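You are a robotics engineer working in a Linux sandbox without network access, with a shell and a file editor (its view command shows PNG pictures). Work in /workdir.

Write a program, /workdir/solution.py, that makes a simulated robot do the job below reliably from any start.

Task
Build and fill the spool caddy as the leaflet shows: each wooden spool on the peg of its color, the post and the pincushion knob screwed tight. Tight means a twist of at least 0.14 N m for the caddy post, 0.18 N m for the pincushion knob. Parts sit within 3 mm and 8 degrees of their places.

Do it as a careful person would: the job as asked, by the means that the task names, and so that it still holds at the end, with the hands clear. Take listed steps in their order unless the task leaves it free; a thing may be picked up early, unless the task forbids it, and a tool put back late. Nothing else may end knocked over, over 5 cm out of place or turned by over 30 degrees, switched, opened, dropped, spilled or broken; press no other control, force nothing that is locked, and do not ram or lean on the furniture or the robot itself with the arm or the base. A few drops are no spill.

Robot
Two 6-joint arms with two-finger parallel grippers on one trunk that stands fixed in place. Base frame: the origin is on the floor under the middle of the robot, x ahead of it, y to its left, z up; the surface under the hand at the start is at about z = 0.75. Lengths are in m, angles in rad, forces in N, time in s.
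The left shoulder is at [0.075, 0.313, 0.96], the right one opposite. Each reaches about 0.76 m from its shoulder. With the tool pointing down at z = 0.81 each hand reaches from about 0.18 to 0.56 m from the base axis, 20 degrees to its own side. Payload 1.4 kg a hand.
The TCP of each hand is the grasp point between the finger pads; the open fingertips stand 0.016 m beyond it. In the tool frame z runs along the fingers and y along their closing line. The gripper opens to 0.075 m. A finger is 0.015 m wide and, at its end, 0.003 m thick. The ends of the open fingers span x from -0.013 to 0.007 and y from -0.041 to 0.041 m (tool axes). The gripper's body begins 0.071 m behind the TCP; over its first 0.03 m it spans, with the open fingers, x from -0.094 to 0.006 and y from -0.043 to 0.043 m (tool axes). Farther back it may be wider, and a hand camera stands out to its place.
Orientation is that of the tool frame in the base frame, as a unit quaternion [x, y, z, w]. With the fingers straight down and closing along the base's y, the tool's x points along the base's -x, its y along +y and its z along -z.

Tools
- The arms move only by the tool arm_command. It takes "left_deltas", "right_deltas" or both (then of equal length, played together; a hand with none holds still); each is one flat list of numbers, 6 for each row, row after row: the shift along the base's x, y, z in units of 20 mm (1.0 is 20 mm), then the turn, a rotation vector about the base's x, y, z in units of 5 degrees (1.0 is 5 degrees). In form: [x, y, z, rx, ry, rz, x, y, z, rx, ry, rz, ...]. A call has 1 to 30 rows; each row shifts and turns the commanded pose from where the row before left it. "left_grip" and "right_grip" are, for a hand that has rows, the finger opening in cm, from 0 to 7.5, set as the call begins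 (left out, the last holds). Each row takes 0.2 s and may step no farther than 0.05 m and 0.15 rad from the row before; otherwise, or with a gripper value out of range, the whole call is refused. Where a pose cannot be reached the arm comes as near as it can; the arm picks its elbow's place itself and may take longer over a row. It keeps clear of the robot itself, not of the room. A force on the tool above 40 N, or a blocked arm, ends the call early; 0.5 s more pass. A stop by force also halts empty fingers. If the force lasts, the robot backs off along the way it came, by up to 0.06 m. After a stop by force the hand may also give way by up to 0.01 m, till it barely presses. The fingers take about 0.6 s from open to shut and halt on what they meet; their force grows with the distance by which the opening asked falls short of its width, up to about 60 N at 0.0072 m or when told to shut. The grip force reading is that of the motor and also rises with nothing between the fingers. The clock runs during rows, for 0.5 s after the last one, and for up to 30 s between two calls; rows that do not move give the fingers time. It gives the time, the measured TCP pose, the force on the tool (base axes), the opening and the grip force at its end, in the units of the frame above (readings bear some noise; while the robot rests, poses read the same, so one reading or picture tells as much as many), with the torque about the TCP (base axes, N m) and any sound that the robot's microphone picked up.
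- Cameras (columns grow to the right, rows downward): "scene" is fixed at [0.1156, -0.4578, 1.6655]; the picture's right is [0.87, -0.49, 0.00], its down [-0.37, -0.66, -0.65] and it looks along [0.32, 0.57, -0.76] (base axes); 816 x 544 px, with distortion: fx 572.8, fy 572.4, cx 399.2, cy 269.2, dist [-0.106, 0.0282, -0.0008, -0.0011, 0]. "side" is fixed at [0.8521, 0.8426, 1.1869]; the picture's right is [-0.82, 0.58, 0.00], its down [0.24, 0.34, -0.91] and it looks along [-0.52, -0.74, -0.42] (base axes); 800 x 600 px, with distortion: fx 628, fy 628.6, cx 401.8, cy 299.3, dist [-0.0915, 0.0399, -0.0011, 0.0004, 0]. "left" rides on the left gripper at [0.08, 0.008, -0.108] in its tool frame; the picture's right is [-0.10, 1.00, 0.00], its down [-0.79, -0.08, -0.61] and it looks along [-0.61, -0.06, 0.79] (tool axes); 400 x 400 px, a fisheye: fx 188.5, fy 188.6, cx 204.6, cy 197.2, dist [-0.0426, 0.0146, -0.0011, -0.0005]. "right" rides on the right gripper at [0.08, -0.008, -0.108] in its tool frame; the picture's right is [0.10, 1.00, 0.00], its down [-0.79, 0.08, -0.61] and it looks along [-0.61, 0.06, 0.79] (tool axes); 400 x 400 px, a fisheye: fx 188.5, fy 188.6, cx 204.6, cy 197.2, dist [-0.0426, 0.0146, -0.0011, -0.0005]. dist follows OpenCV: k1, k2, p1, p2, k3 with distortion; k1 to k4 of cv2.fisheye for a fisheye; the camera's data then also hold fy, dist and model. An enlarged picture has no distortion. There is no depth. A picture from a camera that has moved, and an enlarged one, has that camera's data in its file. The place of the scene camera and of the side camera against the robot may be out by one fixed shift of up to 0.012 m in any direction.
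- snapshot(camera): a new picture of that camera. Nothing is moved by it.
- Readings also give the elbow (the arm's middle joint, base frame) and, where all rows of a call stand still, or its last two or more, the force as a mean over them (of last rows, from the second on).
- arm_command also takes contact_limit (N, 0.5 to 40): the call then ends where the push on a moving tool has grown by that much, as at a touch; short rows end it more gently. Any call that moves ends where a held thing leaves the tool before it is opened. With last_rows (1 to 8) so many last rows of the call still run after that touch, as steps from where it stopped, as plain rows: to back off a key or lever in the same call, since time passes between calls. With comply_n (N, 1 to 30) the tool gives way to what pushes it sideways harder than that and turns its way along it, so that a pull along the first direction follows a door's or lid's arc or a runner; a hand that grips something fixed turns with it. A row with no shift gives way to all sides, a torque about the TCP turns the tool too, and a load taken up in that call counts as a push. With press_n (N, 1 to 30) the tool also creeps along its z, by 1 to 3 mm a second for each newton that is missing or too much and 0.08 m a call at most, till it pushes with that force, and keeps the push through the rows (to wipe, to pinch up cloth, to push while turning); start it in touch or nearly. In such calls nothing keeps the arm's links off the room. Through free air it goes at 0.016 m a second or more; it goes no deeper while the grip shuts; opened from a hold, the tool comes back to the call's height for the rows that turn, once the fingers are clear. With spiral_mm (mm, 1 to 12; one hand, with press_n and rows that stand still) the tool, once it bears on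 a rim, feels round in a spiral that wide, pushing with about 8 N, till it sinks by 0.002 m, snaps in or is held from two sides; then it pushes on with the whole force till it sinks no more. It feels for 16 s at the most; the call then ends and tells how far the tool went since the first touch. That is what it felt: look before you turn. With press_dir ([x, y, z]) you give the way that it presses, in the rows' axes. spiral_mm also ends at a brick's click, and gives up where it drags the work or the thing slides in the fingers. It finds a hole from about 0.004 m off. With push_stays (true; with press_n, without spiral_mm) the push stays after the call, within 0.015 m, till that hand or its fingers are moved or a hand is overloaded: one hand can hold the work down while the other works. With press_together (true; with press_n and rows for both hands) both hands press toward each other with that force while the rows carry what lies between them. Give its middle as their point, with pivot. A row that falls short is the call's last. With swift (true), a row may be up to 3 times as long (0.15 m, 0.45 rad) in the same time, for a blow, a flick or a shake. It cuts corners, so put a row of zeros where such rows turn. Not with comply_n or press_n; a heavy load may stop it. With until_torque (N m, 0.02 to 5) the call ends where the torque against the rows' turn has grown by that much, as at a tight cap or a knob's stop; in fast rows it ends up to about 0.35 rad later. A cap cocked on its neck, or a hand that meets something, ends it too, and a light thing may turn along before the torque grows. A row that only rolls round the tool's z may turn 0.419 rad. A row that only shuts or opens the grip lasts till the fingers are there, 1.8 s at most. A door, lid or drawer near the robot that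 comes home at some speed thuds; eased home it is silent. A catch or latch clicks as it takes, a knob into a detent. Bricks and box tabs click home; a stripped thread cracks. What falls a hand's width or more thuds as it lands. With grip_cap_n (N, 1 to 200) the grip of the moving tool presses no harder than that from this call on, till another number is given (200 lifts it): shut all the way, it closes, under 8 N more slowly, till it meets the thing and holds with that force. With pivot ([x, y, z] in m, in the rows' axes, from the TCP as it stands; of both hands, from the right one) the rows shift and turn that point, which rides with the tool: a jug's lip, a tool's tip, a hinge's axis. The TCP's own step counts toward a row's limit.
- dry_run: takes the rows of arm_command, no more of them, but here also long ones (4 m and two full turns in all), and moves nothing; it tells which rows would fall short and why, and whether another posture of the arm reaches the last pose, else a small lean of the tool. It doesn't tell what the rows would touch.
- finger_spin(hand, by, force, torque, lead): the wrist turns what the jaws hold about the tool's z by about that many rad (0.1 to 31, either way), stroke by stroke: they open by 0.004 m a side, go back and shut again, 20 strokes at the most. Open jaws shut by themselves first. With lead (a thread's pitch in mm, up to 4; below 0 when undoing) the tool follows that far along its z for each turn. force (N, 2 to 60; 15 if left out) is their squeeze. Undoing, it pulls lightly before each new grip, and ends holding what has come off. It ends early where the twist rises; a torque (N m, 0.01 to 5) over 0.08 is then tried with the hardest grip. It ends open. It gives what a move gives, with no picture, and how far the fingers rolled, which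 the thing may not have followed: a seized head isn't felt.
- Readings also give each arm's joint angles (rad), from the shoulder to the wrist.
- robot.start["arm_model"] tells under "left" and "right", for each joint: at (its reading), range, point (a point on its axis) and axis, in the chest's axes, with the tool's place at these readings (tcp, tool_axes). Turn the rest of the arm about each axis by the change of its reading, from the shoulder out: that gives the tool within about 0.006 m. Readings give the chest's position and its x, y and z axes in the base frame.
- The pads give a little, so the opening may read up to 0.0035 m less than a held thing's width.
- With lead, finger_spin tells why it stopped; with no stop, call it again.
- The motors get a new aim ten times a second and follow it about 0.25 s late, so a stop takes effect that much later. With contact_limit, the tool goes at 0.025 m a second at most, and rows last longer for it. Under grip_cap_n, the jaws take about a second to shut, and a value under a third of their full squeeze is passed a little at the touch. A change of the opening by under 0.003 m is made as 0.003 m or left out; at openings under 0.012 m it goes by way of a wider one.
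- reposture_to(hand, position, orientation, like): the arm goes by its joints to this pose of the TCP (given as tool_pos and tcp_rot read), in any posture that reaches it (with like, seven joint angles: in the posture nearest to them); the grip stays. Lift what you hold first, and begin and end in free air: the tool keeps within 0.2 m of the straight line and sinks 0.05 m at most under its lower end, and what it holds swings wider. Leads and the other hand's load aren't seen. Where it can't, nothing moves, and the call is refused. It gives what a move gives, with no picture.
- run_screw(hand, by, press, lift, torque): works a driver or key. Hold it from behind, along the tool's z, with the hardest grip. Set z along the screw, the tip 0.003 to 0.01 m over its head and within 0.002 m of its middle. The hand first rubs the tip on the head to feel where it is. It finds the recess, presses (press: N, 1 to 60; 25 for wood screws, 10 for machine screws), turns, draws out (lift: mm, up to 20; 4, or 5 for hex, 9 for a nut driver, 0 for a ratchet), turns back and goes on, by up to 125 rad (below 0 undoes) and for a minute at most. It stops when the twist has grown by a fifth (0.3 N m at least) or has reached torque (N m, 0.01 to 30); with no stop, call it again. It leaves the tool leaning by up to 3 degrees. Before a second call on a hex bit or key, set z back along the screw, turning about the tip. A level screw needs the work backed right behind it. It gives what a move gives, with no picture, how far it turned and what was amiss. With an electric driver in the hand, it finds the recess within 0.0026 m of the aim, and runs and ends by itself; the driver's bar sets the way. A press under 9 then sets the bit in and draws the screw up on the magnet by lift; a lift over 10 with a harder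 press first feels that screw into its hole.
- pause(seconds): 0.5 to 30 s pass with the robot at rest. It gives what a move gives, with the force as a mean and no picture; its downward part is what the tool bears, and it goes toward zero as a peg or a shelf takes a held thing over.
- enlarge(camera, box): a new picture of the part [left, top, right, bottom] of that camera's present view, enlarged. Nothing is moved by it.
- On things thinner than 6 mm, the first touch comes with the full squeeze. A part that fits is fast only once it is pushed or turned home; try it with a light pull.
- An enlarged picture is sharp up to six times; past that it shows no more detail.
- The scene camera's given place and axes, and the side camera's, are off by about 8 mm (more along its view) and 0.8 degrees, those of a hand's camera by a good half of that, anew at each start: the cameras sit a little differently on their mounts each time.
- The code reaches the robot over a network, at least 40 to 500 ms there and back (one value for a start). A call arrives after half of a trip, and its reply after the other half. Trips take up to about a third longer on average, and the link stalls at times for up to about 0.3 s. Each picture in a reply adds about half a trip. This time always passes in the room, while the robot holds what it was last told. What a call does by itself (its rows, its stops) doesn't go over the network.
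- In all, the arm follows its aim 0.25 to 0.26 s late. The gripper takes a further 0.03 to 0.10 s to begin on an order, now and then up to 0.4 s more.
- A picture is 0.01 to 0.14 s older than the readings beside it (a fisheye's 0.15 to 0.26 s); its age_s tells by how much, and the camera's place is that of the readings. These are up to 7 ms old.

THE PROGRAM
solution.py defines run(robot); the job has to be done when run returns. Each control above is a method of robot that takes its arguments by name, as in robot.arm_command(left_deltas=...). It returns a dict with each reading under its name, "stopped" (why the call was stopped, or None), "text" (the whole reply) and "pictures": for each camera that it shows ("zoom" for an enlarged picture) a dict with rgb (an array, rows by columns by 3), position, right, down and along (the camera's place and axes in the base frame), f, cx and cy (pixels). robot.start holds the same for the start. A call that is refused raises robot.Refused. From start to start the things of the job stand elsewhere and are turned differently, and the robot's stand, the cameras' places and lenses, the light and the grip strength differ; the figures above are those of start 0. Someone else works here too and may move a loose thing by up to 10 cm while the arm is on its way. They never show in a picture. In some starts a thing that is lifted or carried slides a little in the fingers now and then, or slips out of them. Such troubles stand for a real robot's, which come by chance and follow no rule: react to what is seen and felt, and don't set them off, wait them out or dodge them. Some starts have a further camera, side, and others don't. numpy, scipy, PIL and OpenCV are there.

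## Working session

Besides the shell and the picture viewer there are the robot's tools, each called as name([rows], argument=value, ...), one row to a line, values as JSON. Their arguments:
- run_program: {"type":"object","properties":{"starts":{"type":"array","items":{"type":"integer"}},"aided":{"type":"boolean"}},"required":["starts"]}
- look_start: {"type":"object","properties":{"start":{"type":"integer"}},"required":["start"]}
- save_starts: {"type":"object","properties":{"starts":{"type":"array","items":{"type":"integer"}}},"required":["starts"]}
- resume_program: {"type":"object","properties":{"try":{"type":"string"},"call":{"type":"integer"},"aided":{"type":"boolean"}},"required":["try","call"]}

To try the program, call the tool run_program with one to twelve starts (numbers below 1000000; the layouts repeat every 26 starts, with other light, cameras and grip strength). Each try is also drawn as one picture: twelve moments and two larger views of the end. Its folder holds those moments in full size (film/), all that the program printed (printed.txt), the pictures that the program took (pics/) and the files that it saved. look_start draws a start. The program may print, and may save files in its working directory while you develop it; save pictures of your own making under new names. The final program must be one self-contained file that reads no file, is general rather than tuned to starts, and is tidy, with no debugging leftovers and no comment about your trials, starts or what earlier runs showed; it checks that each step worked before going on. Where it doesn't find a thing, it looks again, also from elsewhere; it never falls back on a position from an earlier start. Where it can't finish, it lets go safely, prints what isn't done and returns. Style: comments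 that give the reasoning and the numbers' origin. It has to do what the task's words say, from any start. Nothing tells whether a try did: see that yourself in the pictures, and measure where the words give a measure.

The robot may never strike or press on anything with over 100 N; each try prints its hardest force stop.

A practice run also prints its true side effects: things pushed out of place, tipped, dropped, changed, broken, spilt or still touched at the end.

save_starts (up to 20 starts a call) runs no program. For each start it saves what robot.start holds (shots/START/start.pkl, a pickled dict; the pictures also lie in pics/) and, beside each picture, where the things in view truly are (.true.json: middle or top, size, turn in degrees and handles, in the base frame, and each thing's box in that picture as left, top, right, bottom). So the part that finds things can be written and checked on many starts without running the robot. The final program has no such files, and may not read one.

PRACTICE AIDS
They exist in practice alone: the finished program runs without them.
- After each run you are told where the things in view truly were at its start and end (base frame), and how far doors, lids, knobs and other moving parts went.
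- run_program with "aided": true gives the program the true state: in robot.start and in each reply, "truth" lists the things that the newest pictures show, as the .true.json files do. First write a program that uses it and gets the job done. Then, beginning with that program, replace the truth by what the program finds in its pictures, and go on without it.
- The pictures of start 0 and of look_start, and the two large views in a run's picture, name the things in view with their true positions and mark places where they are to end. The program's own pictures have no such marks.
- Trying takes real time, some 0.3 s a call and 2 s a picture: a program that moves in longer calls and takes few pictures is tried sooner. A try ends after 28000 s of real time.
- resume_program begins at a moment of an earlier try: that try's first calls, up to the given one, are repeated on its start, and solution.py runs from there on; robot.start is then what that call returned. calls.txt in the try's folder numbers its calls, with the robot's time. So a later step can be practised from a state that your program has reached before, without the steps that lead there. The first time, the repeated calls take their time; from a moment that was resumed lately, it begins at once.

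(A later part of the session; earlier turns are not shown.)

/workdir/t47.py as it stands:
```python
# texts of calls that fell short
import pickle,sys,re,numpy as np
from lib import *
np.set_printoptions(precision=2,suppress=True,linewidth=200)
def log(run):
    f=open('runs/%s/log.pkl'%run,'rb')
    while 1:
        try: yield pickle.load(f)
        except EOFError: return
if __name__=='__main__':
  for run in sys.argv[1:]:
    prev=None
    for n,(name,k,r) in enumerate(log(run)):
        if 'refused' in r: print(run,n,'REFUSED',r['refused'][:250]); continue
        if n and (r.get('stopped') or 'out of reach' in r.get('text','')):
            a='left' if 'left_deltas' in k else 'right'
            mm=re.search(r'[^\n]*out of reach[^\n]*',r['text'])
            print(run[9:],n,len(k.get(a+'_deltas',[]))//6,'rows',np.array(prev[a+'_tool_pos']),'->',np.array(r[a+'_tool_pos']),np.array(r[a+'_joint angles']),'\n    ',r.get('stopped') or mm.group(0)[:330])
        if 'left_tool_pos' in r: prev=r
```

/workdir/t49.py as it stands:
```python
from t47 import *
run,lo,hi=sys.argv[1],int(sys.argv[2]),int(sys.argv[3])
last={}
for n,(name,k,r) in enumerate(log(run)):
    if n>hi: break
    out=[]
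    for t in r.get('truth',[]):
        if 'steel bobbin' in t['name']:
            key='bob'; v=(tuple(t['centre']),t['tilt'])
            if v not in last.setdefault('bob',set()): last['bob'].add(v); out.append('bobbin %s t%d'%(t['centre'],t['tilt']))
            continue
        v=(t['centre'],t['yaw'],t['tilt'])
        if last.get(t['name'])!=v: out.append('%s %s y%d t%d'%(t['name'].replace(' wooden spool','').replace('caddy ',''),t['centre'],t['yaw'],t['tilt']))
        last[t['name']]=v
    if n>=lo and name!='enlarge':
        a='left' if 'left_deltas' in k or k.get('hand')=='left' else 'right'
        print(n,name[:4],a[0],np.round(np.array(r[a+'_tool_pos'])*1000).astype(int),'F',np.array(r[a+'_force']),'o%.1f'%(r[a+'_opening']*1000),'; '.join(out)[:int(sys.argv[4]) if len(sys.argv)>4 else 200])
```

run_program(starts=[10,29,31,34,40,84,64,85,91,41,35,28], aided=true)

```text
start 10: the program ran to its end; ended at 1603 s after 793 calls; force stops 0; side effects: none; picture: runs/033_start10/film.png
truly, at the start (base frame, m): caddy base middle [0.544, 0.101, 0.775], turned -98.0 degrees; green wooden spool middle [0.515, 0.408, 0.779], turned -172.0 degrees; white wooden spool middle [0.47, 0.315, 0.779], turned 180.0 degrees; red wooden spool middle [0.317, 0.155, 0.77], turned -33.0 degrees; purple wooden spool middle [0.446, 0.373, 0.779], turned -63.0 degrees; yellow wooden spool middle [0.53, 0.315, 0.779], turned 180.0 degrees; blue wooden spool middle [0.572, 0.45, 0.77], turned 71.0 degrees; orange wooden spool middle [0.298, 0.418, 0.77], turned 97.0 degrees; upper caddy tier middle [0.498, -0.105, 0.769], turned -90.0 degrees; pink-wound steel bobbin middle [0.465, -0.205, 0.765], turned 180.0 degrees; pink-wound steel bobbin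 middle [0.515, -0.205, 0.765], turned 180.0 degrees; pink-wound steel bobbin middle [0.323, 0.015, 0.756], turned 67.0 degrees; brass thimble middle [0.63, -0.332, 0.761], turned 3.0 degrees; caddy post middle [0.303, 0.216, 0.764], turned -43.0 degrees; pincushion knob middle [0.745, -0.172, 0.772], turned 64.0 degrees; spool board middle [0.53, 0.315, 0.754], turned -90.0 degrees
truly, at the end (base frame, m): caddy base middle [0.544, 0.106, 0.775], turned -100.0 degrees; green wooden spool middle [0.598, 0.068, 0.79], turned -79.0 degrees; white wooden spool middle [0.512, 0.163, 0.79], turned -79.0 degrees; red wooden spool middle [0.479, 0.117, 0.79], turned 118.0 degrees; purple wooden spool middle [0.569, 0.166, 0.79], turned 69.0 degrees; yellow wooden spool middle [0.548, 0.04, 0.79], turned -71.0 degrees; blue wooden spool middle [0.607, 0.124, 0.79], turned 153.0 degrees; orange wooden spool middle [0.495, 0.062, 0.79], turned 137.0 degrees; upper caddy tier middle [0.545, 0.106, 0.861], turned 80.0 degrees; pink-wound steel bobbin middle [0.568, 0.074, 0.863], turned -86.0 degrees; pink-wound steel bobbin middle [0.577, 0.129, 0.863], turned 91.0 degrees; pink-wound steel bobbin middle [0.523, 0.138, 0.863], turned -43.0 degrees; brass thimble middle [0.514, 0.083, 0.868], turned 43.0 degrees; caddy post middle [0.544, 0.106, 0.825], turned -164.0 degrees; pincushion knob middle [0.544, 0.106, 0.89], turned -148.0 degrees; spool board middle [0.53, 0.315, 0.754], turned -90.0 degrees
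Setback: no hand can get at the pincushion knob.
The caddy is built and filled.

start 29: the program ran to its end; ended at 1720 s after 766 calls; force stops 0; side effects: none; picture: runs/033_start29/film.png
truly, at the start (base frame, m): caddy base middle [0.549, 0.089, 0.775], turned -83.0 degrees; green wooden spool middle [0.45, 0.449, 0.764], turned 0.0 degrees; white wooden spool middle [0.47, 0.315, 0.779], turned 180.0 degrees; red wooden spool middle [0.311, 0.132, 0.77], turned 20.0 degrees; purple wooden spool middle [0.53, 0.375, 0.779], turned 180.0 degrees; yellow wooden spool middle [0.535, 0.33, 0.779], turned -88.0 degrees; blue wooden spool middle [0.32, 0.229, 0.77], turned -173.0 degrees; orange wooden spool middle [0.768, 0.338, 0.77], turned 170.0 degrees; upper caddy tier middle [0.498, -0.105, 0.769], turned -90.0 degrees; pink-wound steel bobbin middle [0.506, -0.24, 0.765], turned 119.0 degrees; pink-wound steel bobbin middle [0.525, -0.189, 0.765], turned -132.0 degrees; pink-wound steel bobbin middle [0.31, -0.027, 0.756], turned -35.0 degrees; brass thimble middle [0.637, -0.237, 0.77], turned -13.0 degrees; caddy post middle [0.57, 0.507, 0.764], turned 87.0 degrees; pincushion knob middle [0.377, -0.268, 0.772], turned 75.0 degrees; spool board middle [0.53, 0.315, 0.754], turned -90.0 degrees
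truly, at the end (base frame, m): caddy base middle [0.551, 0.094, 0.775], turned -85.0 degrees; green wooden spool middle [0.613, 0.072, 0.79], turned -23.0 degrees; white wooden spool middle [0.506, 0.142, 0.79], turned -127.0 degrees; red wooden spool middle [0.486, 0.089, 0.79], turned -175.0 degrees; purple wooden spool middle [0.56, 0.159, 0.79], turned -127.0 degrees; yellow wooden spool middle [0.572, 0.032, 0.79], turned -52.0 degrees; blue wooden spool middle [0.608, 0.128, 0.79], turned -104.0 degrees; orange wooden spool middle [0.515, 0.04, 0.79], turned -96.0 degrees; upper caddy tier middle [0.551, 0.095, 0.861], turned 5.0 degrees; pink-wound steel bobbin middle [0.521, 0.12, 0.863], turned 53.0 degrees; pink-wound steel bobbin middle [0.576, 0.125, 0.863], turned 74.0 degrees; pink-wound steel bobbin middle [0.581, 0.07, 0.863], turned 158.0 degrees; brass thimble middle [0.528, 0.066, 0.868], turned 23.0 degrees; caddy post middle [0.551, 0.094, 0.825], turned 162.0 degrees; pincushion knob middle [0.551, 0.094, 0.89], turned -145.0 degrees; spool board middle [0.53, 0.315, 0.754], turned -90.0 degrees
The caddy is built and filled.

start 31: the program ran to its end; ended at 1436 s after 701 calls; force stops 0; side effects: none; picture: runs/033_start31/film.png
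truly, at the start (base frame, m): caddy base middle [0.55, 0.078, 0.775], turned -88.0 degrees; green wooden spool middle [0.463, 0.401, 0.779], turned -176.0 degrees; white wooden spool middle [0.47, 0.315, 0.779], turned 180.0 degrees; red wooden spool middle [0.411, 0.248, 0.764], turned -91.0 degrees; purple wooden spool middle [0.532, 0.395, 0.779], turned 12.0 degrees; yellow wooden spool middle [0.521, 0.328, 0.779], turned -142.0 degrees; blue wooden spool middle [0.376, 0.149, 0.77], turned -135.0 degrees; orange wooden spool middle [0.484, 0.482, 0.77], turned -179.0 degrees; upper caddy tier middle [0.498, -0.105, 0.769], turned -90.0 degrees; pink-wound steel bobbin middle [0.479, -0.249, 0.765], turned -79.0 degrees; pink-wound steel bobbin middle [0.515, -0.205, 0.765], turned 180.0 degrees; pink-wound steel bobbin middle [0.624, -0.05, 0.765], turned -145.0 degrees; brass thimble middle [0.697, -0.171, 0.761], turned 1.0 degrees; caddy post middle [0.69, 0.374, 0.764], turned 125.0 degrees; pincushion knob middle [0.563, -0.302, 0.772], turned 157.0 degrees; spool board middle [0.53, 0.315, 0.754], turned -90.0 degrees
truly, at the end (base frame, m): caddy base middle [0.555, 0.08, 0.775], turned -90.0 degrees; green wooden spool middle [0.614, 0.052, 0.79], turned -104.0 degrees; white wooden spool middle [0.514, 0.131, 0.79], turned -129.0 degrees; red wooden spool middle [0.489, 0.08, 0.79], turned 157.0 degrees; purple wooden spool middle [0.569, 0.144, 0.79], turned 143.0 degrees; yellow wooden spool middle [0.57, 0.016, 0.79], turned -52.0 degrees; blue wooden spool middle [0.614, 0.109, 0.79], turned -21.0 degrees; orange wooden spool middle [0.514, 0.028, 0.79], turned -98.0 degrees; upper caddy tier middle [0.555, 0.08, 0.861], turned -1.0 degrees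; pink-wound steel bobbin middle [0.582, 0.052, 0.863], turned 128.0 degrees; pink-wound steel bobbin middle [0.583, 0.107, 0.863], turned 87.0 degrees; pink-wound steel bobbin middle [0.528, 0.107, 0.863], turned 144.0 degrees; brass thimble middle [0.528, 0.051, 0.868], turned 11.0 degrees; caddy post middle [0.555, 0.08, 0.825], turned 167.0 degrees; pincushion knob middle [0.555, 0.08, 0.89], turned -57.0 degrees; spool board middle [0.53, 0.315, 0.754], turned -90.0 degrees
The caddy is built and filled.

start 34: the program ran to its end; ended at 1488 s after 750 calls; force stops 0; side effects: none; picture: runs/033_start34/film.png
truly, at the start (base frame, m): caddy base middle [0.552, 0.139, 0.775], turned -90.0 degrees; green wooden spool middle [0.45, 0.426, 0.779], turned 28.0 degrees; white wooden spool middle [0.47, 0.365, 0.779], turned 180.0 degrees; red wooden spool middle [0.358, 0.498, 0.77], turned -51.0 degrees; purple wooden spool middle [0.536, 0.443, 0.779], turned 14.0 degrees; yellow wooden spool middle [0.53, 0.365, 0.779], turned 180.0 degrees; blue wooden spool middle [0.708, 0.378, 0.77], turned -35.0 degrees; orange wooden spool middle [0.613, 0.333, 0.779], turned -136.0 degrees; upper caddy tier middle [0.498, -0.055, 0.769], turned -90.0 degrees; pink-wound steel bobbin middle [0.498, -0.215, 0.76], turned 7.0 degrees; pink-wound steel bobbin middle [0.446, -0.168, 0.765], turned 159.0 degrees; pink-wound steel bobbin middle [0.632, -0.041, 0.765], turned -173.0 degrees; brass thimble middle [0.579, 0.009, 0.77], turned 42.0 degrees; caddy post middle [0.397, 0.282, 0.764], turned 102.0 degrees; pincushion knob middle [0.352, -0.241, 0.772], turned -168.0 degrees; spool board middle [0.53, 0.365, 0.754], turned -90.0 degrees
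truly, at the end (base frame, m): caddy base middle [0.555, 0.148, 0.775], turned -91.0 degrees; green wooden spool middle [0.614, 0.119, 0.79], turned 97.0 degrees; white wooden spool middle [0.515, 0.2, 0.79], turned -141.0 degrees; red wooden spool middle [0.49, 0.15, 0.79], turned 17.0 degrees; purple wooden spool middle [0.571, 0.212, 0.79], turned 103.0 degrees; yellow wooden spool middle [0.569, 0.084, 0.79], turned -99.0 degrees; blue wooden spool middle [0.615, 0.175, 0.79], turned 64.0 degrees; orange wooden spool middle [0.513, 0.098, 0.79], turned -39.0 degrees; upper caddy tier middle [0.556, 0.148, 0.861], turned -2.0 degrees; pink-wound steel bobbin middle [0.529, 0.176, 0.863], turned -41.0 degrees; pink-wound steel bobbin middle [0.584, 0.175, 0.863], turned 46.0 degrees; pink-wound steel bobbin middle [0.582, 0.12, 0.863], turned 13.0 degrees; brass thimble middle [0.527, 0.12, 0.868], turned 58.0 degrees; caddy post middle [0.555, 0.148, 0.825], turned 111.0 degrees; pincushion knob middle [0.555, 0.148, 0.89], turned -30.0 degrees; spool board middle [0.53, 0.365, 0.754], turned -90.0 degrees
The caddy is built and filled.

start 40: the program ran to its end; ended at 1887 s after 958 calls; force stops 0; side effects: none; picture: runs/033_start40/film.png
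truly, at the start (base frame, m): caddy base middle [0.546, -0.03, 0.775], turned -86.0 degrees; green wooden spool middle [0.506, 0.338, 0.764], turned 2.0 degrees; white wooden spool middle [0.453, 0.228, 0.779], turned 126.0 degrees; red wooden spool middle [0.473, 0.085, 0.764], turned -177.0 degrees; purple wooden spool middle [0.529, 0.258, 0.779], turned -172.0 degrees; yellow wooden spool middle [0.53, 0.215, 0.779], turned 180.0 degrees; blue wooden spool middle [0.381, 0.312, 0.77], turned -172.0 degrees; orange wooden spool middle [0.502, 0.38, 0.77], turned -10.0 degrees; upper caddy tier middle [0.498, -0.205, 0.769], turned -90.0 degrees; pink-wound steel bobbin middle [0.488, -0.301, 0.765], turned -30.0 degrees; pink-wound steel bobbin middle [0.529, -0.343, 0.765], turned 12.0 degrees; pink-wound steel bobbin middle [0.477, -0.368, 0.756], turned 115.0 degrees; brass thimble middle [0.609, -0.265, 0.77], turned 96.0 degrees; caddy post middle [0.544, 0.352, 0.764], turned -24.0 degrees; pincushion knob middle [0.781, -0.304, 0.772], turned 45.0 degrees; spool board middle [0.53, 0.215, 0.754], turned -90.0 degrees
truly, at the end (base frame, m): caddy base middle [0.482, -0.019, 0.775], turned -88.0 degrees; green wooden spool middle [0.542, -0.045, 0.79], turned -86.0 degrees; white wooden spool middle [0.439, 0.03, 0.79], turned 28.0 degrees; red wooden spool middle [0.417, -0.022, 0.79], turned 55.0 degrees; purple wooden spool middle [0.494, 0.046, 0.79], turned 82.0 degrees; yellow wooden spool middle [0.499, -0.082, 0.79], turned -97.0 degrees; blue wooden spool middle [0.54, 0.012, 0.79], turned 80.0 degrees; orange wooden spool middle [0.444, -0.072, 0.79], turned 102.0 degrees; upper caddy tier middle [0.482, -0.019, 0.861], turned -178.0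 degrees; pink-wound steel bobbin middle [0.453, 0.008, 0.863], turned -48.0 degrees; pink-wound steel bobbin middle [0.51, -0.045, 0.863], turned 143.0 degrees; pink-wound steel bobbin middle [0.508, 0.009, 0.863], turned 28.0 degrees; brass thimble middle [0.455, -0.047, 0.868], turned 148.0 degrees; caddy post middle [0.482, -0.019, 0.825], turned 66.0 degrees; pincushion knob middle [0.482, -0.019, 0.89], turned 4.0 degrees; spool board middle [0.53, 0.215, 0.754], turned -90.0 degrees
The caddy is built and filled.

start 84: the program ran to its end; ended at 1718 s after 985 calls; force stops 0; side effects: none; picture: runs/033_start84/film.png
truly, at the start (base frame, m): caddy base middle [0.525, 0.09, 0.775], turned -90.0 degrees; green wooden spool middle [0.473, 0.383, 0.779], turned -179.0 degrees; white wooden spool middle [0.474, 0.323, 0.779], turned -179.0 degrees; red wooden spool middle [0.533, 0.249, 0.779], turned -66.0 degrees; purple wooden spool middle [0.496, 0.459, 0.764], turned -7.0 degrees; yellow wooden spool middle [0.534, 0.324, 0.779], turned -179.0 degrees; blue wooden spool middle [0.704, 0.341, 0.77], turned 0.0 degrees; orange wooden spool middle [0.398, 0.429, 0.77], turned -61.0 degrees; upper caddy tier middle [0.498, -0.105, 0.769], turned -90.0 degrees; pink-wound steel bobbin middle [0.476, -0.188, 0.765], turned -88.0 degrees; pink-wound steel bobbin middle [0.515, -0.205, 0.765], turned 180.0 degrees; pink-wound steel bobbin middle [0.511, -0.343, 0.756], turned -90.0 degrees; brass thimble middle [0.637, -0.003, 0.761], turned 5.0 degrees; caddy post middle [0.412, 0.217, 0.764], turned -111.0 degrees; pincushion knob middle [0.761, -0.218, 0.772], turned -69.0 degrees; spool board middle [0.534, 0.324, 0.754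], turned -89.0 degrees
truly, at the end (base frame, m): caddy base middle [0.528, 0.088, 0.775], turned -87.0 degrees; green wooden spool middle [0.588, 0.063, 0.79], turned -94.0 degrees; white wooden spool middle [0.484, 0.137, 0.79], turned -77.0 degrees; red wooden spool middle [0.461, 0.086, 0.79], turned 48.0 degrees; purple wooden spool middle [0.54, 0.153, 0.79], turned -117.0 degrees; yellow wooden spool middle [0.545, 0.025, 0.79], turned -76.0 degrees; blue wooden spool middle [0.585, 0.12, 0.79], turned 131.0 degrees; orange wooden spool middle [0.489, 0.035, 0.79], turned 19.0 degrees; upper caddy tier middle [0.528, 0.088, 0.861], turned 93.0 degrees; pink-wound steel bobbin middle [0.499, 0.114, 0.863], turned -163.0 degrees; pink-wound steel bobbin middle [0.557, 0.062, 0.863], turned -66.0 degrees; pink-wound steel bobbin middle [0.554, 0.117, 0.863], turned 163.0 degrees; brass thimble middle [0.502, 0.059, 0.868], turned 28.0 degrees; caddy post middle [0.528, 0.088, 0.825], turned 64.0 degrees; pincushion knob middle [0.528, 0.088, 0.89], turned 69.0 degrees; spool board middle [0.534, 0.324, 0.754], turned -89.0 degrees
Setback: no hand can get at the blue spool.
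Setback: no hand can get at the blue spool.
Setback: the fingers missed the blue spool.
Setback: the hand does not get down to the blue spool.
The caddy is built and filled.

start 64: the program ran to its end; ended at 1699 s after 961 calls; force stops 0; side effects: none; picture: runs/033_start64/film.png
truly, at the start (base frame, m): caddy base middle [0.52, 0.294, 0.775], turned -45.0 degrees; green wooden spool middle [0.229, 0.478, 0.77], turned 175.0 degrees; white wooden spool middle [0.322, 0.414, 0.779], turned -135.0 degrees; red wooden spool middle [0.428, 0.571, 0.77], turned -132.0 degrees; purple wooden spool middle [0.299, 0.494, 0.779], turned 43.0 degrees; yellow wooden spool middle [0.364, 0.456, 0.779], turned -135.0 degrees; blue wooden spool middle [0.437, 0.406, 0.779], turned 123.0 degrees; orange wooden spool middle [0.354, 0.299, 0.77], turned 138.0 degrees; upper caddy tier middle [0.638, 0.137, 0.769], turned -45.0 degrees; pink-wound steel bobbin middle [0.709, -0.019, 0.76], turned -144.0 degrees; pink-wound steel bobbin middle [0.695, 0.083, 0.765], turned -124.0 degrees; pink-wound steel bobbin middle [0.696, 0.242, 0.765], turned -121.0 degrees; brass thimble middle [0.534, 0.116, 0.761], turned -63.0 degrees; caddy post middle [0.493, 0.483, 0.764], turned 35.0 degrees; pincushion knob middle [0.444, 0.113, 0.772], turned -111.0 degrees; spool board middle [0.364, 0.456, 0.754], turned -45.0 degrees
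truly, at the end (base frame, m): caddy base middle [0.519, 0.298, 0.775], turned -47.0 degrees; green wooden spool middle [0.581, 0.318, 0.79], turned -172.0 degrees; white wooden spool middle [0.454, 0.308, 0.79], turned -32.0 degrees; red wooden spool middle [0.471, 0.254, 0.79], turned -50.0 degrees; purple wooden spool middle [0.486, 0.355, 0.79], turned 117.0 degrees; yellow wooden spool middle [0.573, 0.262, 0.79], turned -52.0 degrees; blue wooden spool middle [0.543, 0.36, 0.79], turned -103.0 degrees; orange wooden spool middle [0.524, 0.233, 0.79], turned -129.0 degrees; upper caddy tier middle [0.519, 0.298, 0.861], turned 132.0 degrees; pink-wound steel bobbin middle [0.481, 0.3, 0.863], turned -73.0 degrees; pink-wound steel bobbin middle [0.558, 0.296, 0.863], turned 76.0 degrees; pink-wound steel bobbin middle [0.521, 0.337, 0.863], turned -165.0 degrees; brass thimble middle [0.518, 0.259, 0.868], turned -50.0 degrees; caddy post middle [0.519, 0.298, 0.825], turned -120.0 degrees; pincushion knob middle [0.519, 0.298, 0.89], turned 18.0 degrees; spool board middle [0.364, 0.456, 0.754], turned -45.0 degrees
Setback: no hand can get at the bobbin.
Setback: the thimble does not sit right.
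The caddy is built and filled.

start 85: the program ran to its end; ended at 1470 s after 760 calls; force stops 0; side effects: none; picture: runs/033_start85/film.png
truly, at the start (base frame, m): caddy base middle [0.522, 0.18, 0.775], turned -8.0 degrees; green wooden spool middle [0.47, 0.475, 0.779], turned 180.0 degrees; white wooden spool middle [0.456, 0.422, 0.779], turned 65.0 degrees; red wooden spool middle [0.441, 0.339, 0.779], turned 49.0 degrees; purple wooden spool middle [0.53, 0.475, 0.779], turned 180.0 degrees; yellow wooden spool middle [0.519, 0.394, 0.779], turned -140.0 degrees; blue wooden spool middle [0.506, 0.338, 0.779], turned -73.0 degrees; orange wooden spool middle [0.284, 0.422, 0.77], turned 84.0 degrees; upper caddy tier middle [0.498, -0.005, 0.769], turned -90.0 degrees; pink-wound steel bobbin middle [0.458, -0.13, 0.765], turned -22.0 degrees; pink-wound steel bobbin middle [0.515, -0.105, 0.765], turned 180.0 degrees; pink-wound steel bobbin middle [0.55, -0.163, 0.76], turned 177.0 degrees; brass thimble middle [0.306, 0.21, 0.761], turned -53.0 degrees; caddy post middle [0.594, 0.449, 0.773], turned -105.0 degrees; pincushion knob middle [0.694, -0.149, 0.772], turned -153.0 degrees
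truly, at the end (base frame, m): caddy base middle [0.523, 0.182, 0.775], turned -11.0 degrees; green wooden spool middle [0.563, 0.235, 0.79], turned -141.0 degrees; white wooden spool middle [0.465, 0.151, 0.79], turned 153.0 degrees; red wooden spool middle [0.511, 0.117, 0.79], turned 148.0 degrees; purple wooden spool middle [0.463, 0.208, 0.79], turned -120.0 degrees; yellow wooden spool middle [0.59, 0.184, 0.79], turned -40.0 degrees; blue wooden spool middle [0.506, 0.245, 0.79], turned 18.0 degrees; orange wooden spool middle [0.567, 0.132, 0.79], turned 103.0 degrees; upper caddy tier middle [0.524, 0.181, 0.861], turned 79.0 degrees; pink-wound steel bobbin middle [0.556, 0.203, 0.863], turned -104.0 degrees; pink-wound steel bobbin middle [0.492, 0.16, 0.863], turned 169.0 degrees; pink-wound steel bobbin middle [0.502, 0.214, 0.863], turned 161.0 degrees; brass thimble middle [0.546, 0.149, 0.868], turned -13.0 degrees; caddy post middle [0.523, 0.182, 0.825], turned -120.0 degrees; pincushion knob middle [0.523, 0.182, 0.89], turned -29.0 degrees; spool board middle [0.53, 0.415, 0.754], turned -90.0 degrees
The caddy is built and filled.

start 91: the program ran to its end; ended at 1778 s after 869 calls; force stops 0; side effects: none; picture: runs/033_start91/film.png
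truly, at the start (base frame, m): caddy base middle [0.541, 0.19, 0.775], turned -90.0 degrees; green wooden spool middle [0.472, 0.538, 0.764], turned 0.0 degrees; white wooden spool middle [0.469, 0.428, 0.779], turned -28.0 degrees; red wooden spool middle [0.39, 0.297, 0.77], turned -17.0 degrees; purple wooden spool middle [0.531, 0.478, 0.779], turned -178.0 degrees; yellow wooden spool middle [0.533, 0.418, 0.779], turned -178.0 degrees; blue wooden spool middle [0.406, 0.116, 0.77], turned -110.0 degrees; orange wooden spool middle [0.725, 0.485, 0.77], turned -21.0 degrees; upper caddy tier middle [0.562, -0.005, 0.769], turned 119.0 degrees; pink-wound steel bobbin middle [0.511, -0.135, 0.765], turned 70.0 degrees; pink-wound steel bobbin middle [0.463, -0.149, 0.765], turned -77.0 degrees; pink-wound steel bobbin middle [0.369, 0.066, 0.756], turned -76.0 degrees; brass thimble middle [0.515, -0.203, 0.761], turned -179.0 degrees; caddy post middle [0.575, 0.324, 0.771], turned -161.0 degrees; pincushion knob middle [0.752, -0.11, 0.772], turned -59.0 degrees; bobbin board middle [0.54, -0.045, 0.758], turned -90.0 degrees
truly, at the end (base frame, m): caddy base middle [0.541, 0.193, 0.775], turned -91.0 degrees; green wooden spool middle [0.6, 0.164, 0.79], turned -98.0 degrees; white wooden spool middle [0.501, 0.246, 0.79], turned 72.0 degrees; red wooden spool middle [0.475, 0.194, 0.79], turned 83.0 degrees; purple wooden spool middle [0.557, 0.257, 0.79], turned -38.0 degrees; yellow wooden spool middle [0.555, 0.129, 0.79], turned -79.0 degrees; blue wooden spool middle [0.601, 0.221, 0.79], turned 9.0 degrees; orange wooden spool middle [0.499, 0.143, 0.79], turned 51.0 degrees; upper caddy tier middle [0.541, 0.193, 0.861], turned -91.0 degrees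; pink-wound steel bobbin middle [0.569, 0.219, 0.863], turned -21.0 degrees; pink-wound steel bobbin middle [0.514, 0.221, 0.863], turned -148.0 degrees; pink-wound steel bobbin middle [0.568, 0.165, 0.863], turned 4.0 degrees; brass thimble middle [0.513, 0.166, 0.868], turned -60.0 degrees; caddy post middle [0.541, 0.193, 0.825], turned 127.0 degrees; pincushion knob middle [0.541, 0.193, 0.89], turned 62.0 degrees; spool board middle [0.533, 0.418, 0.754], turned -88.0 degrees
The caddy is built and filled.

start 41: the program ran to its end; ended at 1465 s after 785 calls; force stops 0; side effects: none; picture: runs/033_start41/film.png
truly, at the start (base frame, m): caddy base middle [0.517, 0.115, 0.775], turned -89.0 degrees; green wooden spool middle [0.518, 0.453, 0.779], turned -14.0 degrees; white wooden spool middle [0.47, 0.356, 0.779], turned -39.0 degrees; red wooden spool middle [0.59, 0.409, 0.779], turned 97.0 degrees; purple wooden spool middle [0.458, 0.447, 0.779], turned -92.0 degrees; yellow wooden spool middle [0.53, 0.365, 0.779], turned -180.0 degrees; blue wooden spool middle [0.478, 0.287, 0.779], turned 74.0 degrees; orange wooden spool middle [0.656, 0.348, 0.764], turned -88.0 degrees; upper caddy tier middle [0.507, -0.065, 0.769], turned 96.0 degrees; pink-wound steel bobbin middle [0.465, -0.155, 0.765], turned -180.0 degrees; pink-wound steel bobbin middle [0.525, -0.166, 0.765], turned 43.0 degrees; pink-wound steel bobbin middle [0.611, -0.118, 0.765], turned -127.0 degrees; brass thimble middle [0.359, -0.227, 0.761], turned 111.0 degrees; caddy post middle [0.602, 0.473, 0.771], turned 55.0 degrees; pincushion knob middle [0.706, -0.18, 0.772], turned -123.0 degrees; spool board middle [0.53, 0.365, 0.754], turned -90.0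 degrees
truly, at the end (base frame, m): caddy base middle [0.517, 0.117, 0.775], turned -92.0 degrees; green wooden spool middle [0.576, 0.088, 0.79], turned 65.0 degrees; white wooden spool middle [0.477, 0.17, 0.79], turned -80.0 degrees; red wooden spool middle [0.451, 0.119, 0.79], turned 46.0 degrees; purple wooden spool middle [0.533, 0.181, 0.79], turned -143.0 degrees; yellow wooden spool middle [0.53, 0.053, 0.79], turned -84.0 degrees; blue wooden spool middle [0.577, 0.145, 0.79], turned 19.0 degrees; orange wooden spool middle [0.475, 0.067, 0.79], turned -179.0 degrees; upper caddy tier middle [0.517, 0.118, 0.861], turned 90.0 degrees; pink-wound steel bobbin middle [0.489, 0.145, 0.863], turned 99.0 degrees; pink-wound steel bobbin middle [0.544, 0.145, 0.863], turned -85.0 degrees; pink-wound steel bobbin middle [0.544, 0.09, 0.863], turned -3.0 degrees; brass thimble middle [0.49, 0.091, 0.868], turned 99.0 degrees; caddy post middle [0.517, 0.117, 0.825], turned -130.0 degrees; pincushion knob middle [0.517, 0.117, 0.89], turned -119.0 degrees; spool board middle [0.53, 0.365, 0.754], turned -90.0 degrees
Setback: the left hand has no clear way.
Setback: the thimble does not sit right.
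The caddy is built and filled.

start 35: the program ran to its end; ended at 1580 s after 720 calls; force stops 0; side effects: none; picture: runs/033_start35/film.png
truly, at the start (base frame, m): caddy base middle [0.546, 0.125, 0.775], turned -97.0 degrees; green wooden spool middle [0.463, 0.439, 0.779], turned 179.0 degrees; white wooden spool middle [0.461, 0.379, 0.779], turned 179.0 degrees; red wooden spool middle [0.648, 0.49, 0.77], turned -100.0 degrees; purple wooden spool middle [0.459, 0.507, 0.764], turned -179.0 degrees; yellow wooden spool middle [0.521, 0.377, 0.779], turned 179.0 degrees; blue wooden spool middle [0.753, 0.41, 0.77], turned 105.0 degrees; orange wooden spool middle [0.302, 0.156, 0.77], turned 117.0 degrees; upper caddy tier middle [0.538, -0.064, 0.769], turned -20.0 degrees; pink-wound steel bobbin middle [0.451, -0.165, 0.765], turned 52.0 degrees; pink-wound steel bobbin middle [0.501, -0.158, 0.765], turned 16.0 degrees; pink-wound steel bobbin middle [0.415, 0.089, 0.756], turned 36.0 degrees; brass thimble middle [0.368, -0.226, 0.761], turned 156.0 degrees; caddy post middle [0.575, 0.308, 0.773], turned 36.0 degrees; pincushion knob middle [0.729, -0.154, 0.772], turned -160.0 degrees; spool board middle [0.521, 0.377, 0.754], turned -91.0 degrees
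truly, at the end (base frame, m): caddy base middle [0.544, 0.126, 0.775], turned -99.0 degrees; green wooden spool middle [0.598, 0.089, 0.79], turned -109.0 degrees; white wooden spool middle [0.512, 0.183, 0.79], turned -83.0 degrees; red wooden spool middle [0.479, 0.137, 0.79], turned -29.0 degrees; purple wooden spool middle [0.568, 0.187, 0.79], turned 17.0 degrees; yellow wooden spool middle [0.548, 0.061, 0.79], turned -88.0 degrees; blue wooden spool middle [0.607, 0.145, 0.79], turned -146.0 degrees; orange wooden spool middle [0.495, 0.082, 0.79], turned -73.0 degrees; upper caddy tier middle [0.544, 0.127, 0.861], turned 80.0 degrees; pink-wound steel bobbin middle [0.576, 0.149, 0.863], turned -117.0 degrees; pink-wound steel bobbin middle [0.566, 0.095, 0.863], turned -172.0 degrees; pink-wound steel bobbin middle [0.522, 0.158, 0.863], turned -73.0 degrees; brass thimble middle [0.513, 0.105, 0.868], turned 104.0 degrees; caddy post middle [0.544, 0.126, 0.825], turned 176.0 degrees; pincushion knob middle [0.544, 0.126, 0.89], turned -21.0 degrees; spool board middle [0.521, 0.377, 0.754], turned -91.0 degrees
The caddy is built and filled.

start 28: the program ran to its end; ended at 1684 s after 733 calls; force stops 0; side effects: none; picture: runs/033_start28/film.png
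truly, at the start (base frame, m): caddy base middle [0.548, 0.098, 0.775], turned -86.0 degrees; green wooden spool middle [0.453, 0.385, 0.779], turned 154.0 degrees; white wooden spool middle [0.441, 0.324, 0.779], turned 154.0 degrees; red wooden spool middle [0.332, 0.242, 0.77], turned -31.0 degrees; purple wooden spool middle [0.532, 0.348, 0.779], turned -164.0 degrees; yellow wooden spool middle [0.531, 0.295, 0.779], turned 15.0 degrees; blue wooden spool middle [0.646, 0.254, 0.772], turned 73.0 degrees; orange wooden spool middle [0.654, 0.392, 0.77], turned 94.0 degrees; upper caddy tier middle [0.498, -0.105, 0.769], turned -90.0 degrees; pink-wound steel bobbin middle [0.456, -0.195, 0.765], turned 88.0 degrees; pink-wound steel bobbin middle [0.515, -0.205, 0.765], turned -180.0 degrees; pink-wound steel bobbin middle [0.514, -0.327, 0.756], turned 112.0 degrees; brass thimble middle [0.719, -0.254, 0.761], turned 137.0 degrees; caddy post middle [0.608, 0.442, 0.764], turned 106.0 degrees; pincushion knob middle [0.611, -0.062, 0.781], turned -54.0 degrees; spool board middle [0.53, 0.315, 0.754], turned -90.0 degrees
truly, at the end (base frame, m): caddy base middle [0.55, 0.109, 0.775], turned -88.0 degrees; green wooden spool middle [0.611, 0.083, 0.79], turned -126.0 degrees; white wooden spool middle [0.507, 0.159, 0.79], turned -156.0 degrees; red wooden spool middle [0.484, 0.107, 0.79], turned 118.0 degrees; purple wooden spool middle [0.562, 0.173, 0.79], turned -24.0 degrees; yellow wooden spool middle [0.567, 0.046, 0.79], turned 117.0 degrees; blue wooden spool middle [0.608, 0.139, 0.79], turned 157.0 degrees; orange wooden spool middle [0.511, 0.056, 0.79], turned -164.0 degrees; upper caddy tier middle [0.55, 0.108, 0.861], turned 92.0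 degrees; pink-wound steel bobbin middle [0.578, 0.082, 0.863], turned -60.0 degrees; pink-wound steel bobbin middle [0.521, 0.134, 0.863], turned 113.0 degrees; pink-wound steel bobbin middle [0.576, 0.137, 0.863], turned -7.0 degrees; brass thimble middle [0.524, 0.079, 0.868], turned -178.0 degrees; caddy post middle [0.55, 0.109, 0.825], turned 100.0 degrees; pincushion knob middle [0.55, 0.109, 0.89], turned 69.0 degrees; spool board middle [0.53, 0.315, 0.754], turned -90.0 degrees
The caddy is built and filled.
```

```bash
cd /workdir; grep -H "PRINT Setback\|real time\|NO SIDE" runs/033*/say.txt | cut -c10-120; python3 t71.py $(ls runs | grep '^033') | cut -c1-170; grep -c BLOCKED runs/033*/say.txt | tr '\n' ' '; echo; grep -c "enter OK" runs/033*/say.txt | cut -d: -f2| tr '\n' ' '; echo; grep -c BLOCKED runs/030*/say.txt | cut -d: -f2| tr '\n' ' '
```

```text
start10/say.txt:[469 765] PRINT Setback: no hand can get at the pincushion knob.
start10/say.txt:[794 1588] real time 3211.15
start28/say.txt:[1 0] NO SIDE CAMERA
start28/say.txt:[734 1667] real time 2974.40
start29/say.txt:[1 0] NO SIDE CAMERA
start29/say.txt:[767 1703] real time 3123.90
start31/say.txt:[1 0] NO SIDE CAMERA
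start31/say.txt:[702 1424] real time 2660.38
start34/say.txt:[751 1473] real time 2740.56
start35/say.txt:[1 0] NO SIDE CAMERA
start35/say.txt:[721 1565] real time 2764.48
start40/say.txt:[959 1875] real time 3912.46
start41/say.txt:[1 0] NO SIDE CAMERA
start41/say.txt:[18 18] PRINT Setback: the left hand has no clear way.
start41/say.txt:[729 1361] PRINT Setback: the thimble does not sit right.
start41/say.txt:[786 1454] real time 2719.55
start64/say.txt:[699 1204] PRINT Setback: no hand can get at the bobbin.
start64/say.txt:[821 1461] PRINT Setback: the thimble does not sit right.
start64/say.txt:[962 1687] real time 3580.70
start84/say.txt:[444 683] PRINT Setback: no hand can get at the blue spool.
start84/say.txt:[453 693] PRINT Setback: no hand can get at the blue spool.
start84/say.txt:[463 738] PRINT Setback: the fingers missed the blue spool.
start84/say.txt:[505 781] PRINT Setback: the hand does not get down to the blue spool.
start84/say.txt:[986 1704] real time 3443.06
start85/say.txt:[1 0] NO SIDE CAMERA
start85/say.txt:[761 1458] real time 2783.40
start91/say.txt:[870 1762] real time 3299.85
start10 true [ -0.4  -0.6 173.3] 11 | last  [-0.35 0.06 0.5 ] lean [-1.15 1.27 0. ] ++  |  inspect [-0.42 0.6 -0.03] lean [ 0.28 -0.45 0. ] +++ sup dheld  3
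start28 true [   0.1   -0.5 -177.6] 3 | last  [ 0. -1.06 1.15] lean [ 1.46 -0.22 0. ] +  |  inspect [-1.71 -0.57 1.11] lean [0.43 0.83 0. ] ++ sup dheld  4
start29 true [   1.5   -1.  -171.4] 4 | last  [-1.67 -0.73 1.18] lean [ 0.16 -0.87 0. ] +  |  inspect [-0.16 0.49 0.62] lean [5.47 2.21 0. ] + sup dheld  6
start31 true [   0.5   -1.5 -144.3] 4 | last  [ 0.05 -0.81 0.24] lean [2.04 1.06 0. ] +  |  inspect [-0.52 -1.09 0.2 ] lean [0.33 0.12 0. ] + sup dheld  3
start34 true [  -1.2   -0.5 -174.6] 3 | last  [-0.69 -0.19 0.31] lean [0.43 0.21 0. ] +  |  inspect [-0.72 0.21 0.1 ] lean [-0.16 -0.56 0. ] +++ sup dheld  4
start35 true [   0.8   -0.  -150.4] 3 | last  [-0.76 0.61 0.97] lean [2.5 1.65 0. ] +  |  inspect [-1.37 0.53 1.01] lean [0.28 1.09 0. ] ++ sup dheld  5
start40 true [   0.2    0.1 -175.5] 3 | last  [0.29 0.58 0.91] lean [ 4.24 -1. 0. ] ++  |  inspect [-0.09 0.55 0.25] lean [0.69 1.35 0. ] +++ sup dheld  5
start41 true [   1.1   -0.3 -166.4] 3 | last  [-0.84 -0.25 0.81] lean [1.93 1.77 0. ] +  |  inspect [-1.08 0.46 1.22] lean [ 0.17 -0.47 0. ] +++ sup dheld  3
start64 true [ 0.1  0.7 21.1] 2 | last  [ 1.04 6.09 17.65] lean [13.7 -3.87 0. ] ++  |  inspect [0.14 1.09 0.01] lean [0.25 0.45 0. ] ++++ sup dheld  11
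start84 true [ -0.8   0.  174.4] 8 | last  [-0.88 0.16 0.21] lean [-0.38 1.32 0. ] +++  |  inspect [-0.64 0.26 -0.28] lean [ 0.32 -0. 0. ] +++ sup dheld  3
start85 true [   0.3   -0.5 -158.9] 7 | last  [-0.7 -0.54 0.49] lean [ 2.46 -17.77 0. ] +  |  inspect [ 0.36 -0.43 -0.06] lean [ 0.15 -0.02 0. ] ++ sup dheld  3
start91 true [  0.5   0.1 166.6] 6 | last  [0.51 0.39 0.45] lean [0.86 1.25 0. ] +  |  inspect [ 0.62 0.13 -0.05] lean [0.07 0.14 0. ] ++++ sup dheld  4
runs/033_start10/say.txt:0 runs/033_start28/say.txt:0 runs/033_start29/say.txt:1 runs/033_start31/say.txt:0 runs/033_start34/say.txt:1 runs/033_start35/say.txt:0 runs/033_start40/say.txt:0 runs/033_start41/say.txt:0 runs/033_start64/say.txt:0 runs/033_start84/say.txt:1 runs/033_start85/say.txt:1 runs/033_start91/say.txt:1 
13 13 13 13 13 13 13 13 13 13 13 13 
0 1 0 1 1 0 0 6 5 0 0 0 
```

View /workdir/runs/033_start84/film.png

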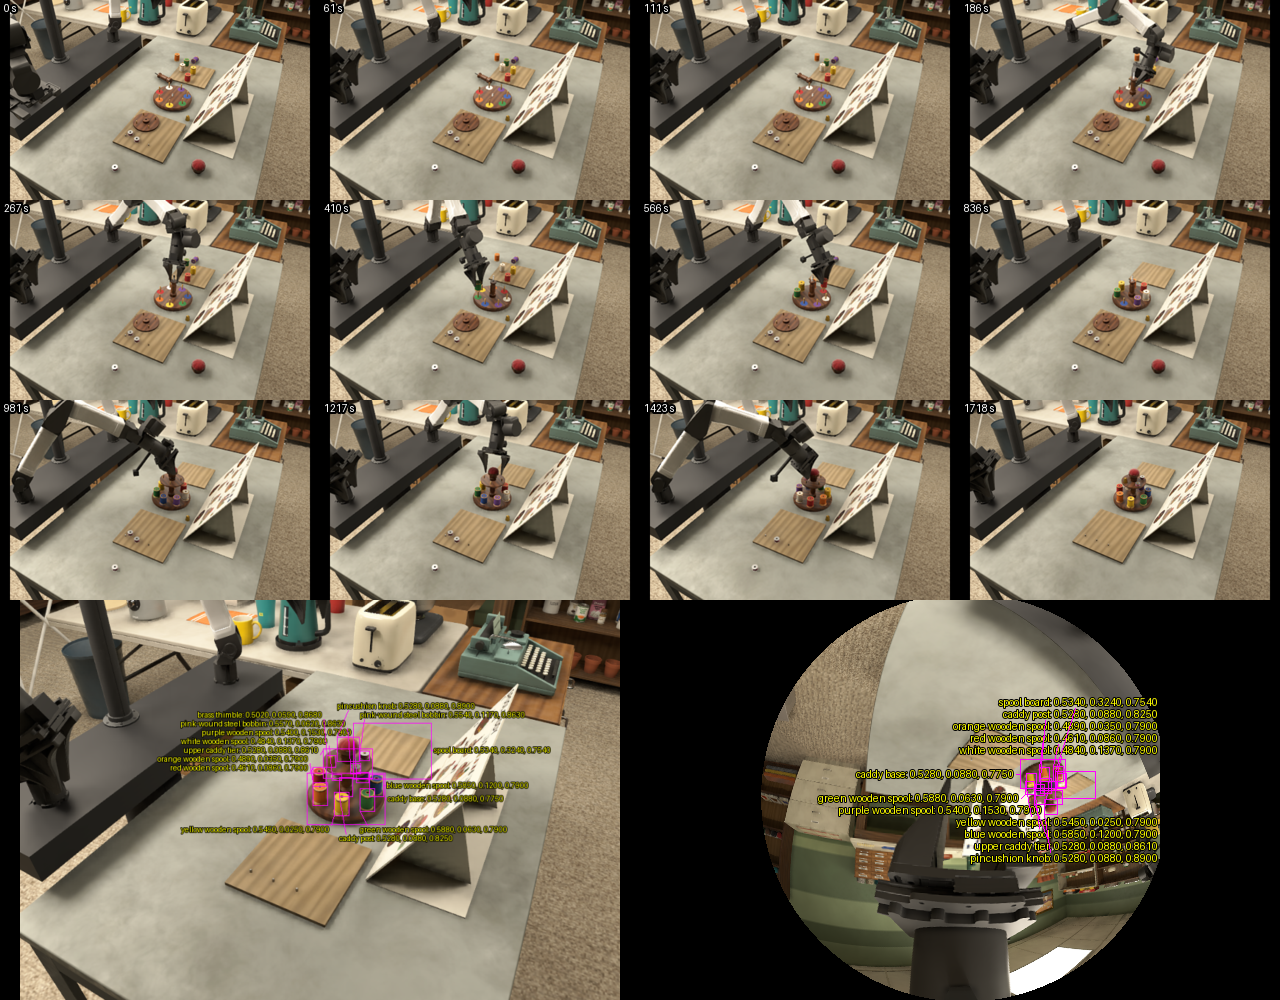

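```bash
cd /workdir; grep overview runs/033_start84/say.txt | tail -1 | cut -c1-260; ./sy 033 84 436 560 170 | grep -v aim; python3 t49.py 033_start84 453 545 200 | grep -v "F \[[^]]*\] o[0-9.]* $"
```

```text
[69 111] overview base [519.58  93.37] -89.98 true [[0.525, 0.09, 0.775], -90.0] leaflet [655.92  91.79] 0.83 boards [[528.0, 328.0, 1, 0.095], [534.0, -142.0, 0, 0.105], [968.0, 303.0, 1, 0.095], [785.0, 309.0, 47, 0.105]] true [([0.534, 0.324], -89.0), ([0.5
[437 678] enter OK 2:1.6@-0 W:2.2@-12
[444 683] inspect [-0.02 -0.44 -0.26] lean [-0.05 -0.01 0.] ++++ sup
[444 683] plan blue [669 308 783] t50 NONE
[444 683] PRINT Setback: no hand can get at the blue spool.
[453 693] plan blue [669 308 783] t50 NONE
[453 693] PRINT Setback: no hand can get at the blue spool.
[460 693] plan blue [669 308 783] t50 left cost 16.35 seat pitch 40 open 75 q [-0.04 1.05 -0.49 0.34 0.16 -0.2]
[461 733] hover [0. 0. 0.] [669 308 783] t50 ok sunk 0.0
[462 736] down err [0.44 -0.18 2.4] F [0.5 1.4 4.5]
[463 738] PRINT Setback: the fingers missed the blue spool.
[501 744] search None True blue err [-15 1 9] t0; tier err [1 -2 0] t0; knob err [1 -2 0] t0; bobbin err [1 -2 0] t0; bobbin err [-3 0 0] t0; bobbin err [1 -1 0] t0; thim
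[501 744] plan blue [683 347 779] t0 left cost 0.61 seat pitch 48 open 44 q [0.08 1.06 -0.39 0.08 -0.06 0.05]
[504 774] hover [2.35 11.31 0.] [686 359 779] t0 ok sunk 0.0
[505 781] down err [7.39 1.13 11.7] F [0.2 1.3 4.6]
[505 781] PRINT Setback: the hand does not get down to the blue spool.
[515 788] plan blue [684 347 779] t0 left cost 1.81 seat pitch 52 open 44 q [0.2 1.24 -0.77 0.44 -0.67 0.66]
[517 804] GONE blue [684 347 779] t0
[555 804] search None False blue none; tier err [1 -2 0] t0; knob err [1 -2 0] t0; bobbin err [1 -2 0] t0; bobbin err [-3 0 0] t0; bobbin err [1 -1 0] t0; thimble err [1 
[555 804] hover gone none REPLAN sunk 0.0
505 arm_ l [689 353 841] F [-2.1 -0.1 -3.4] o43.6 blue [0.704, 0.339, 0.77] y-1 t0
```

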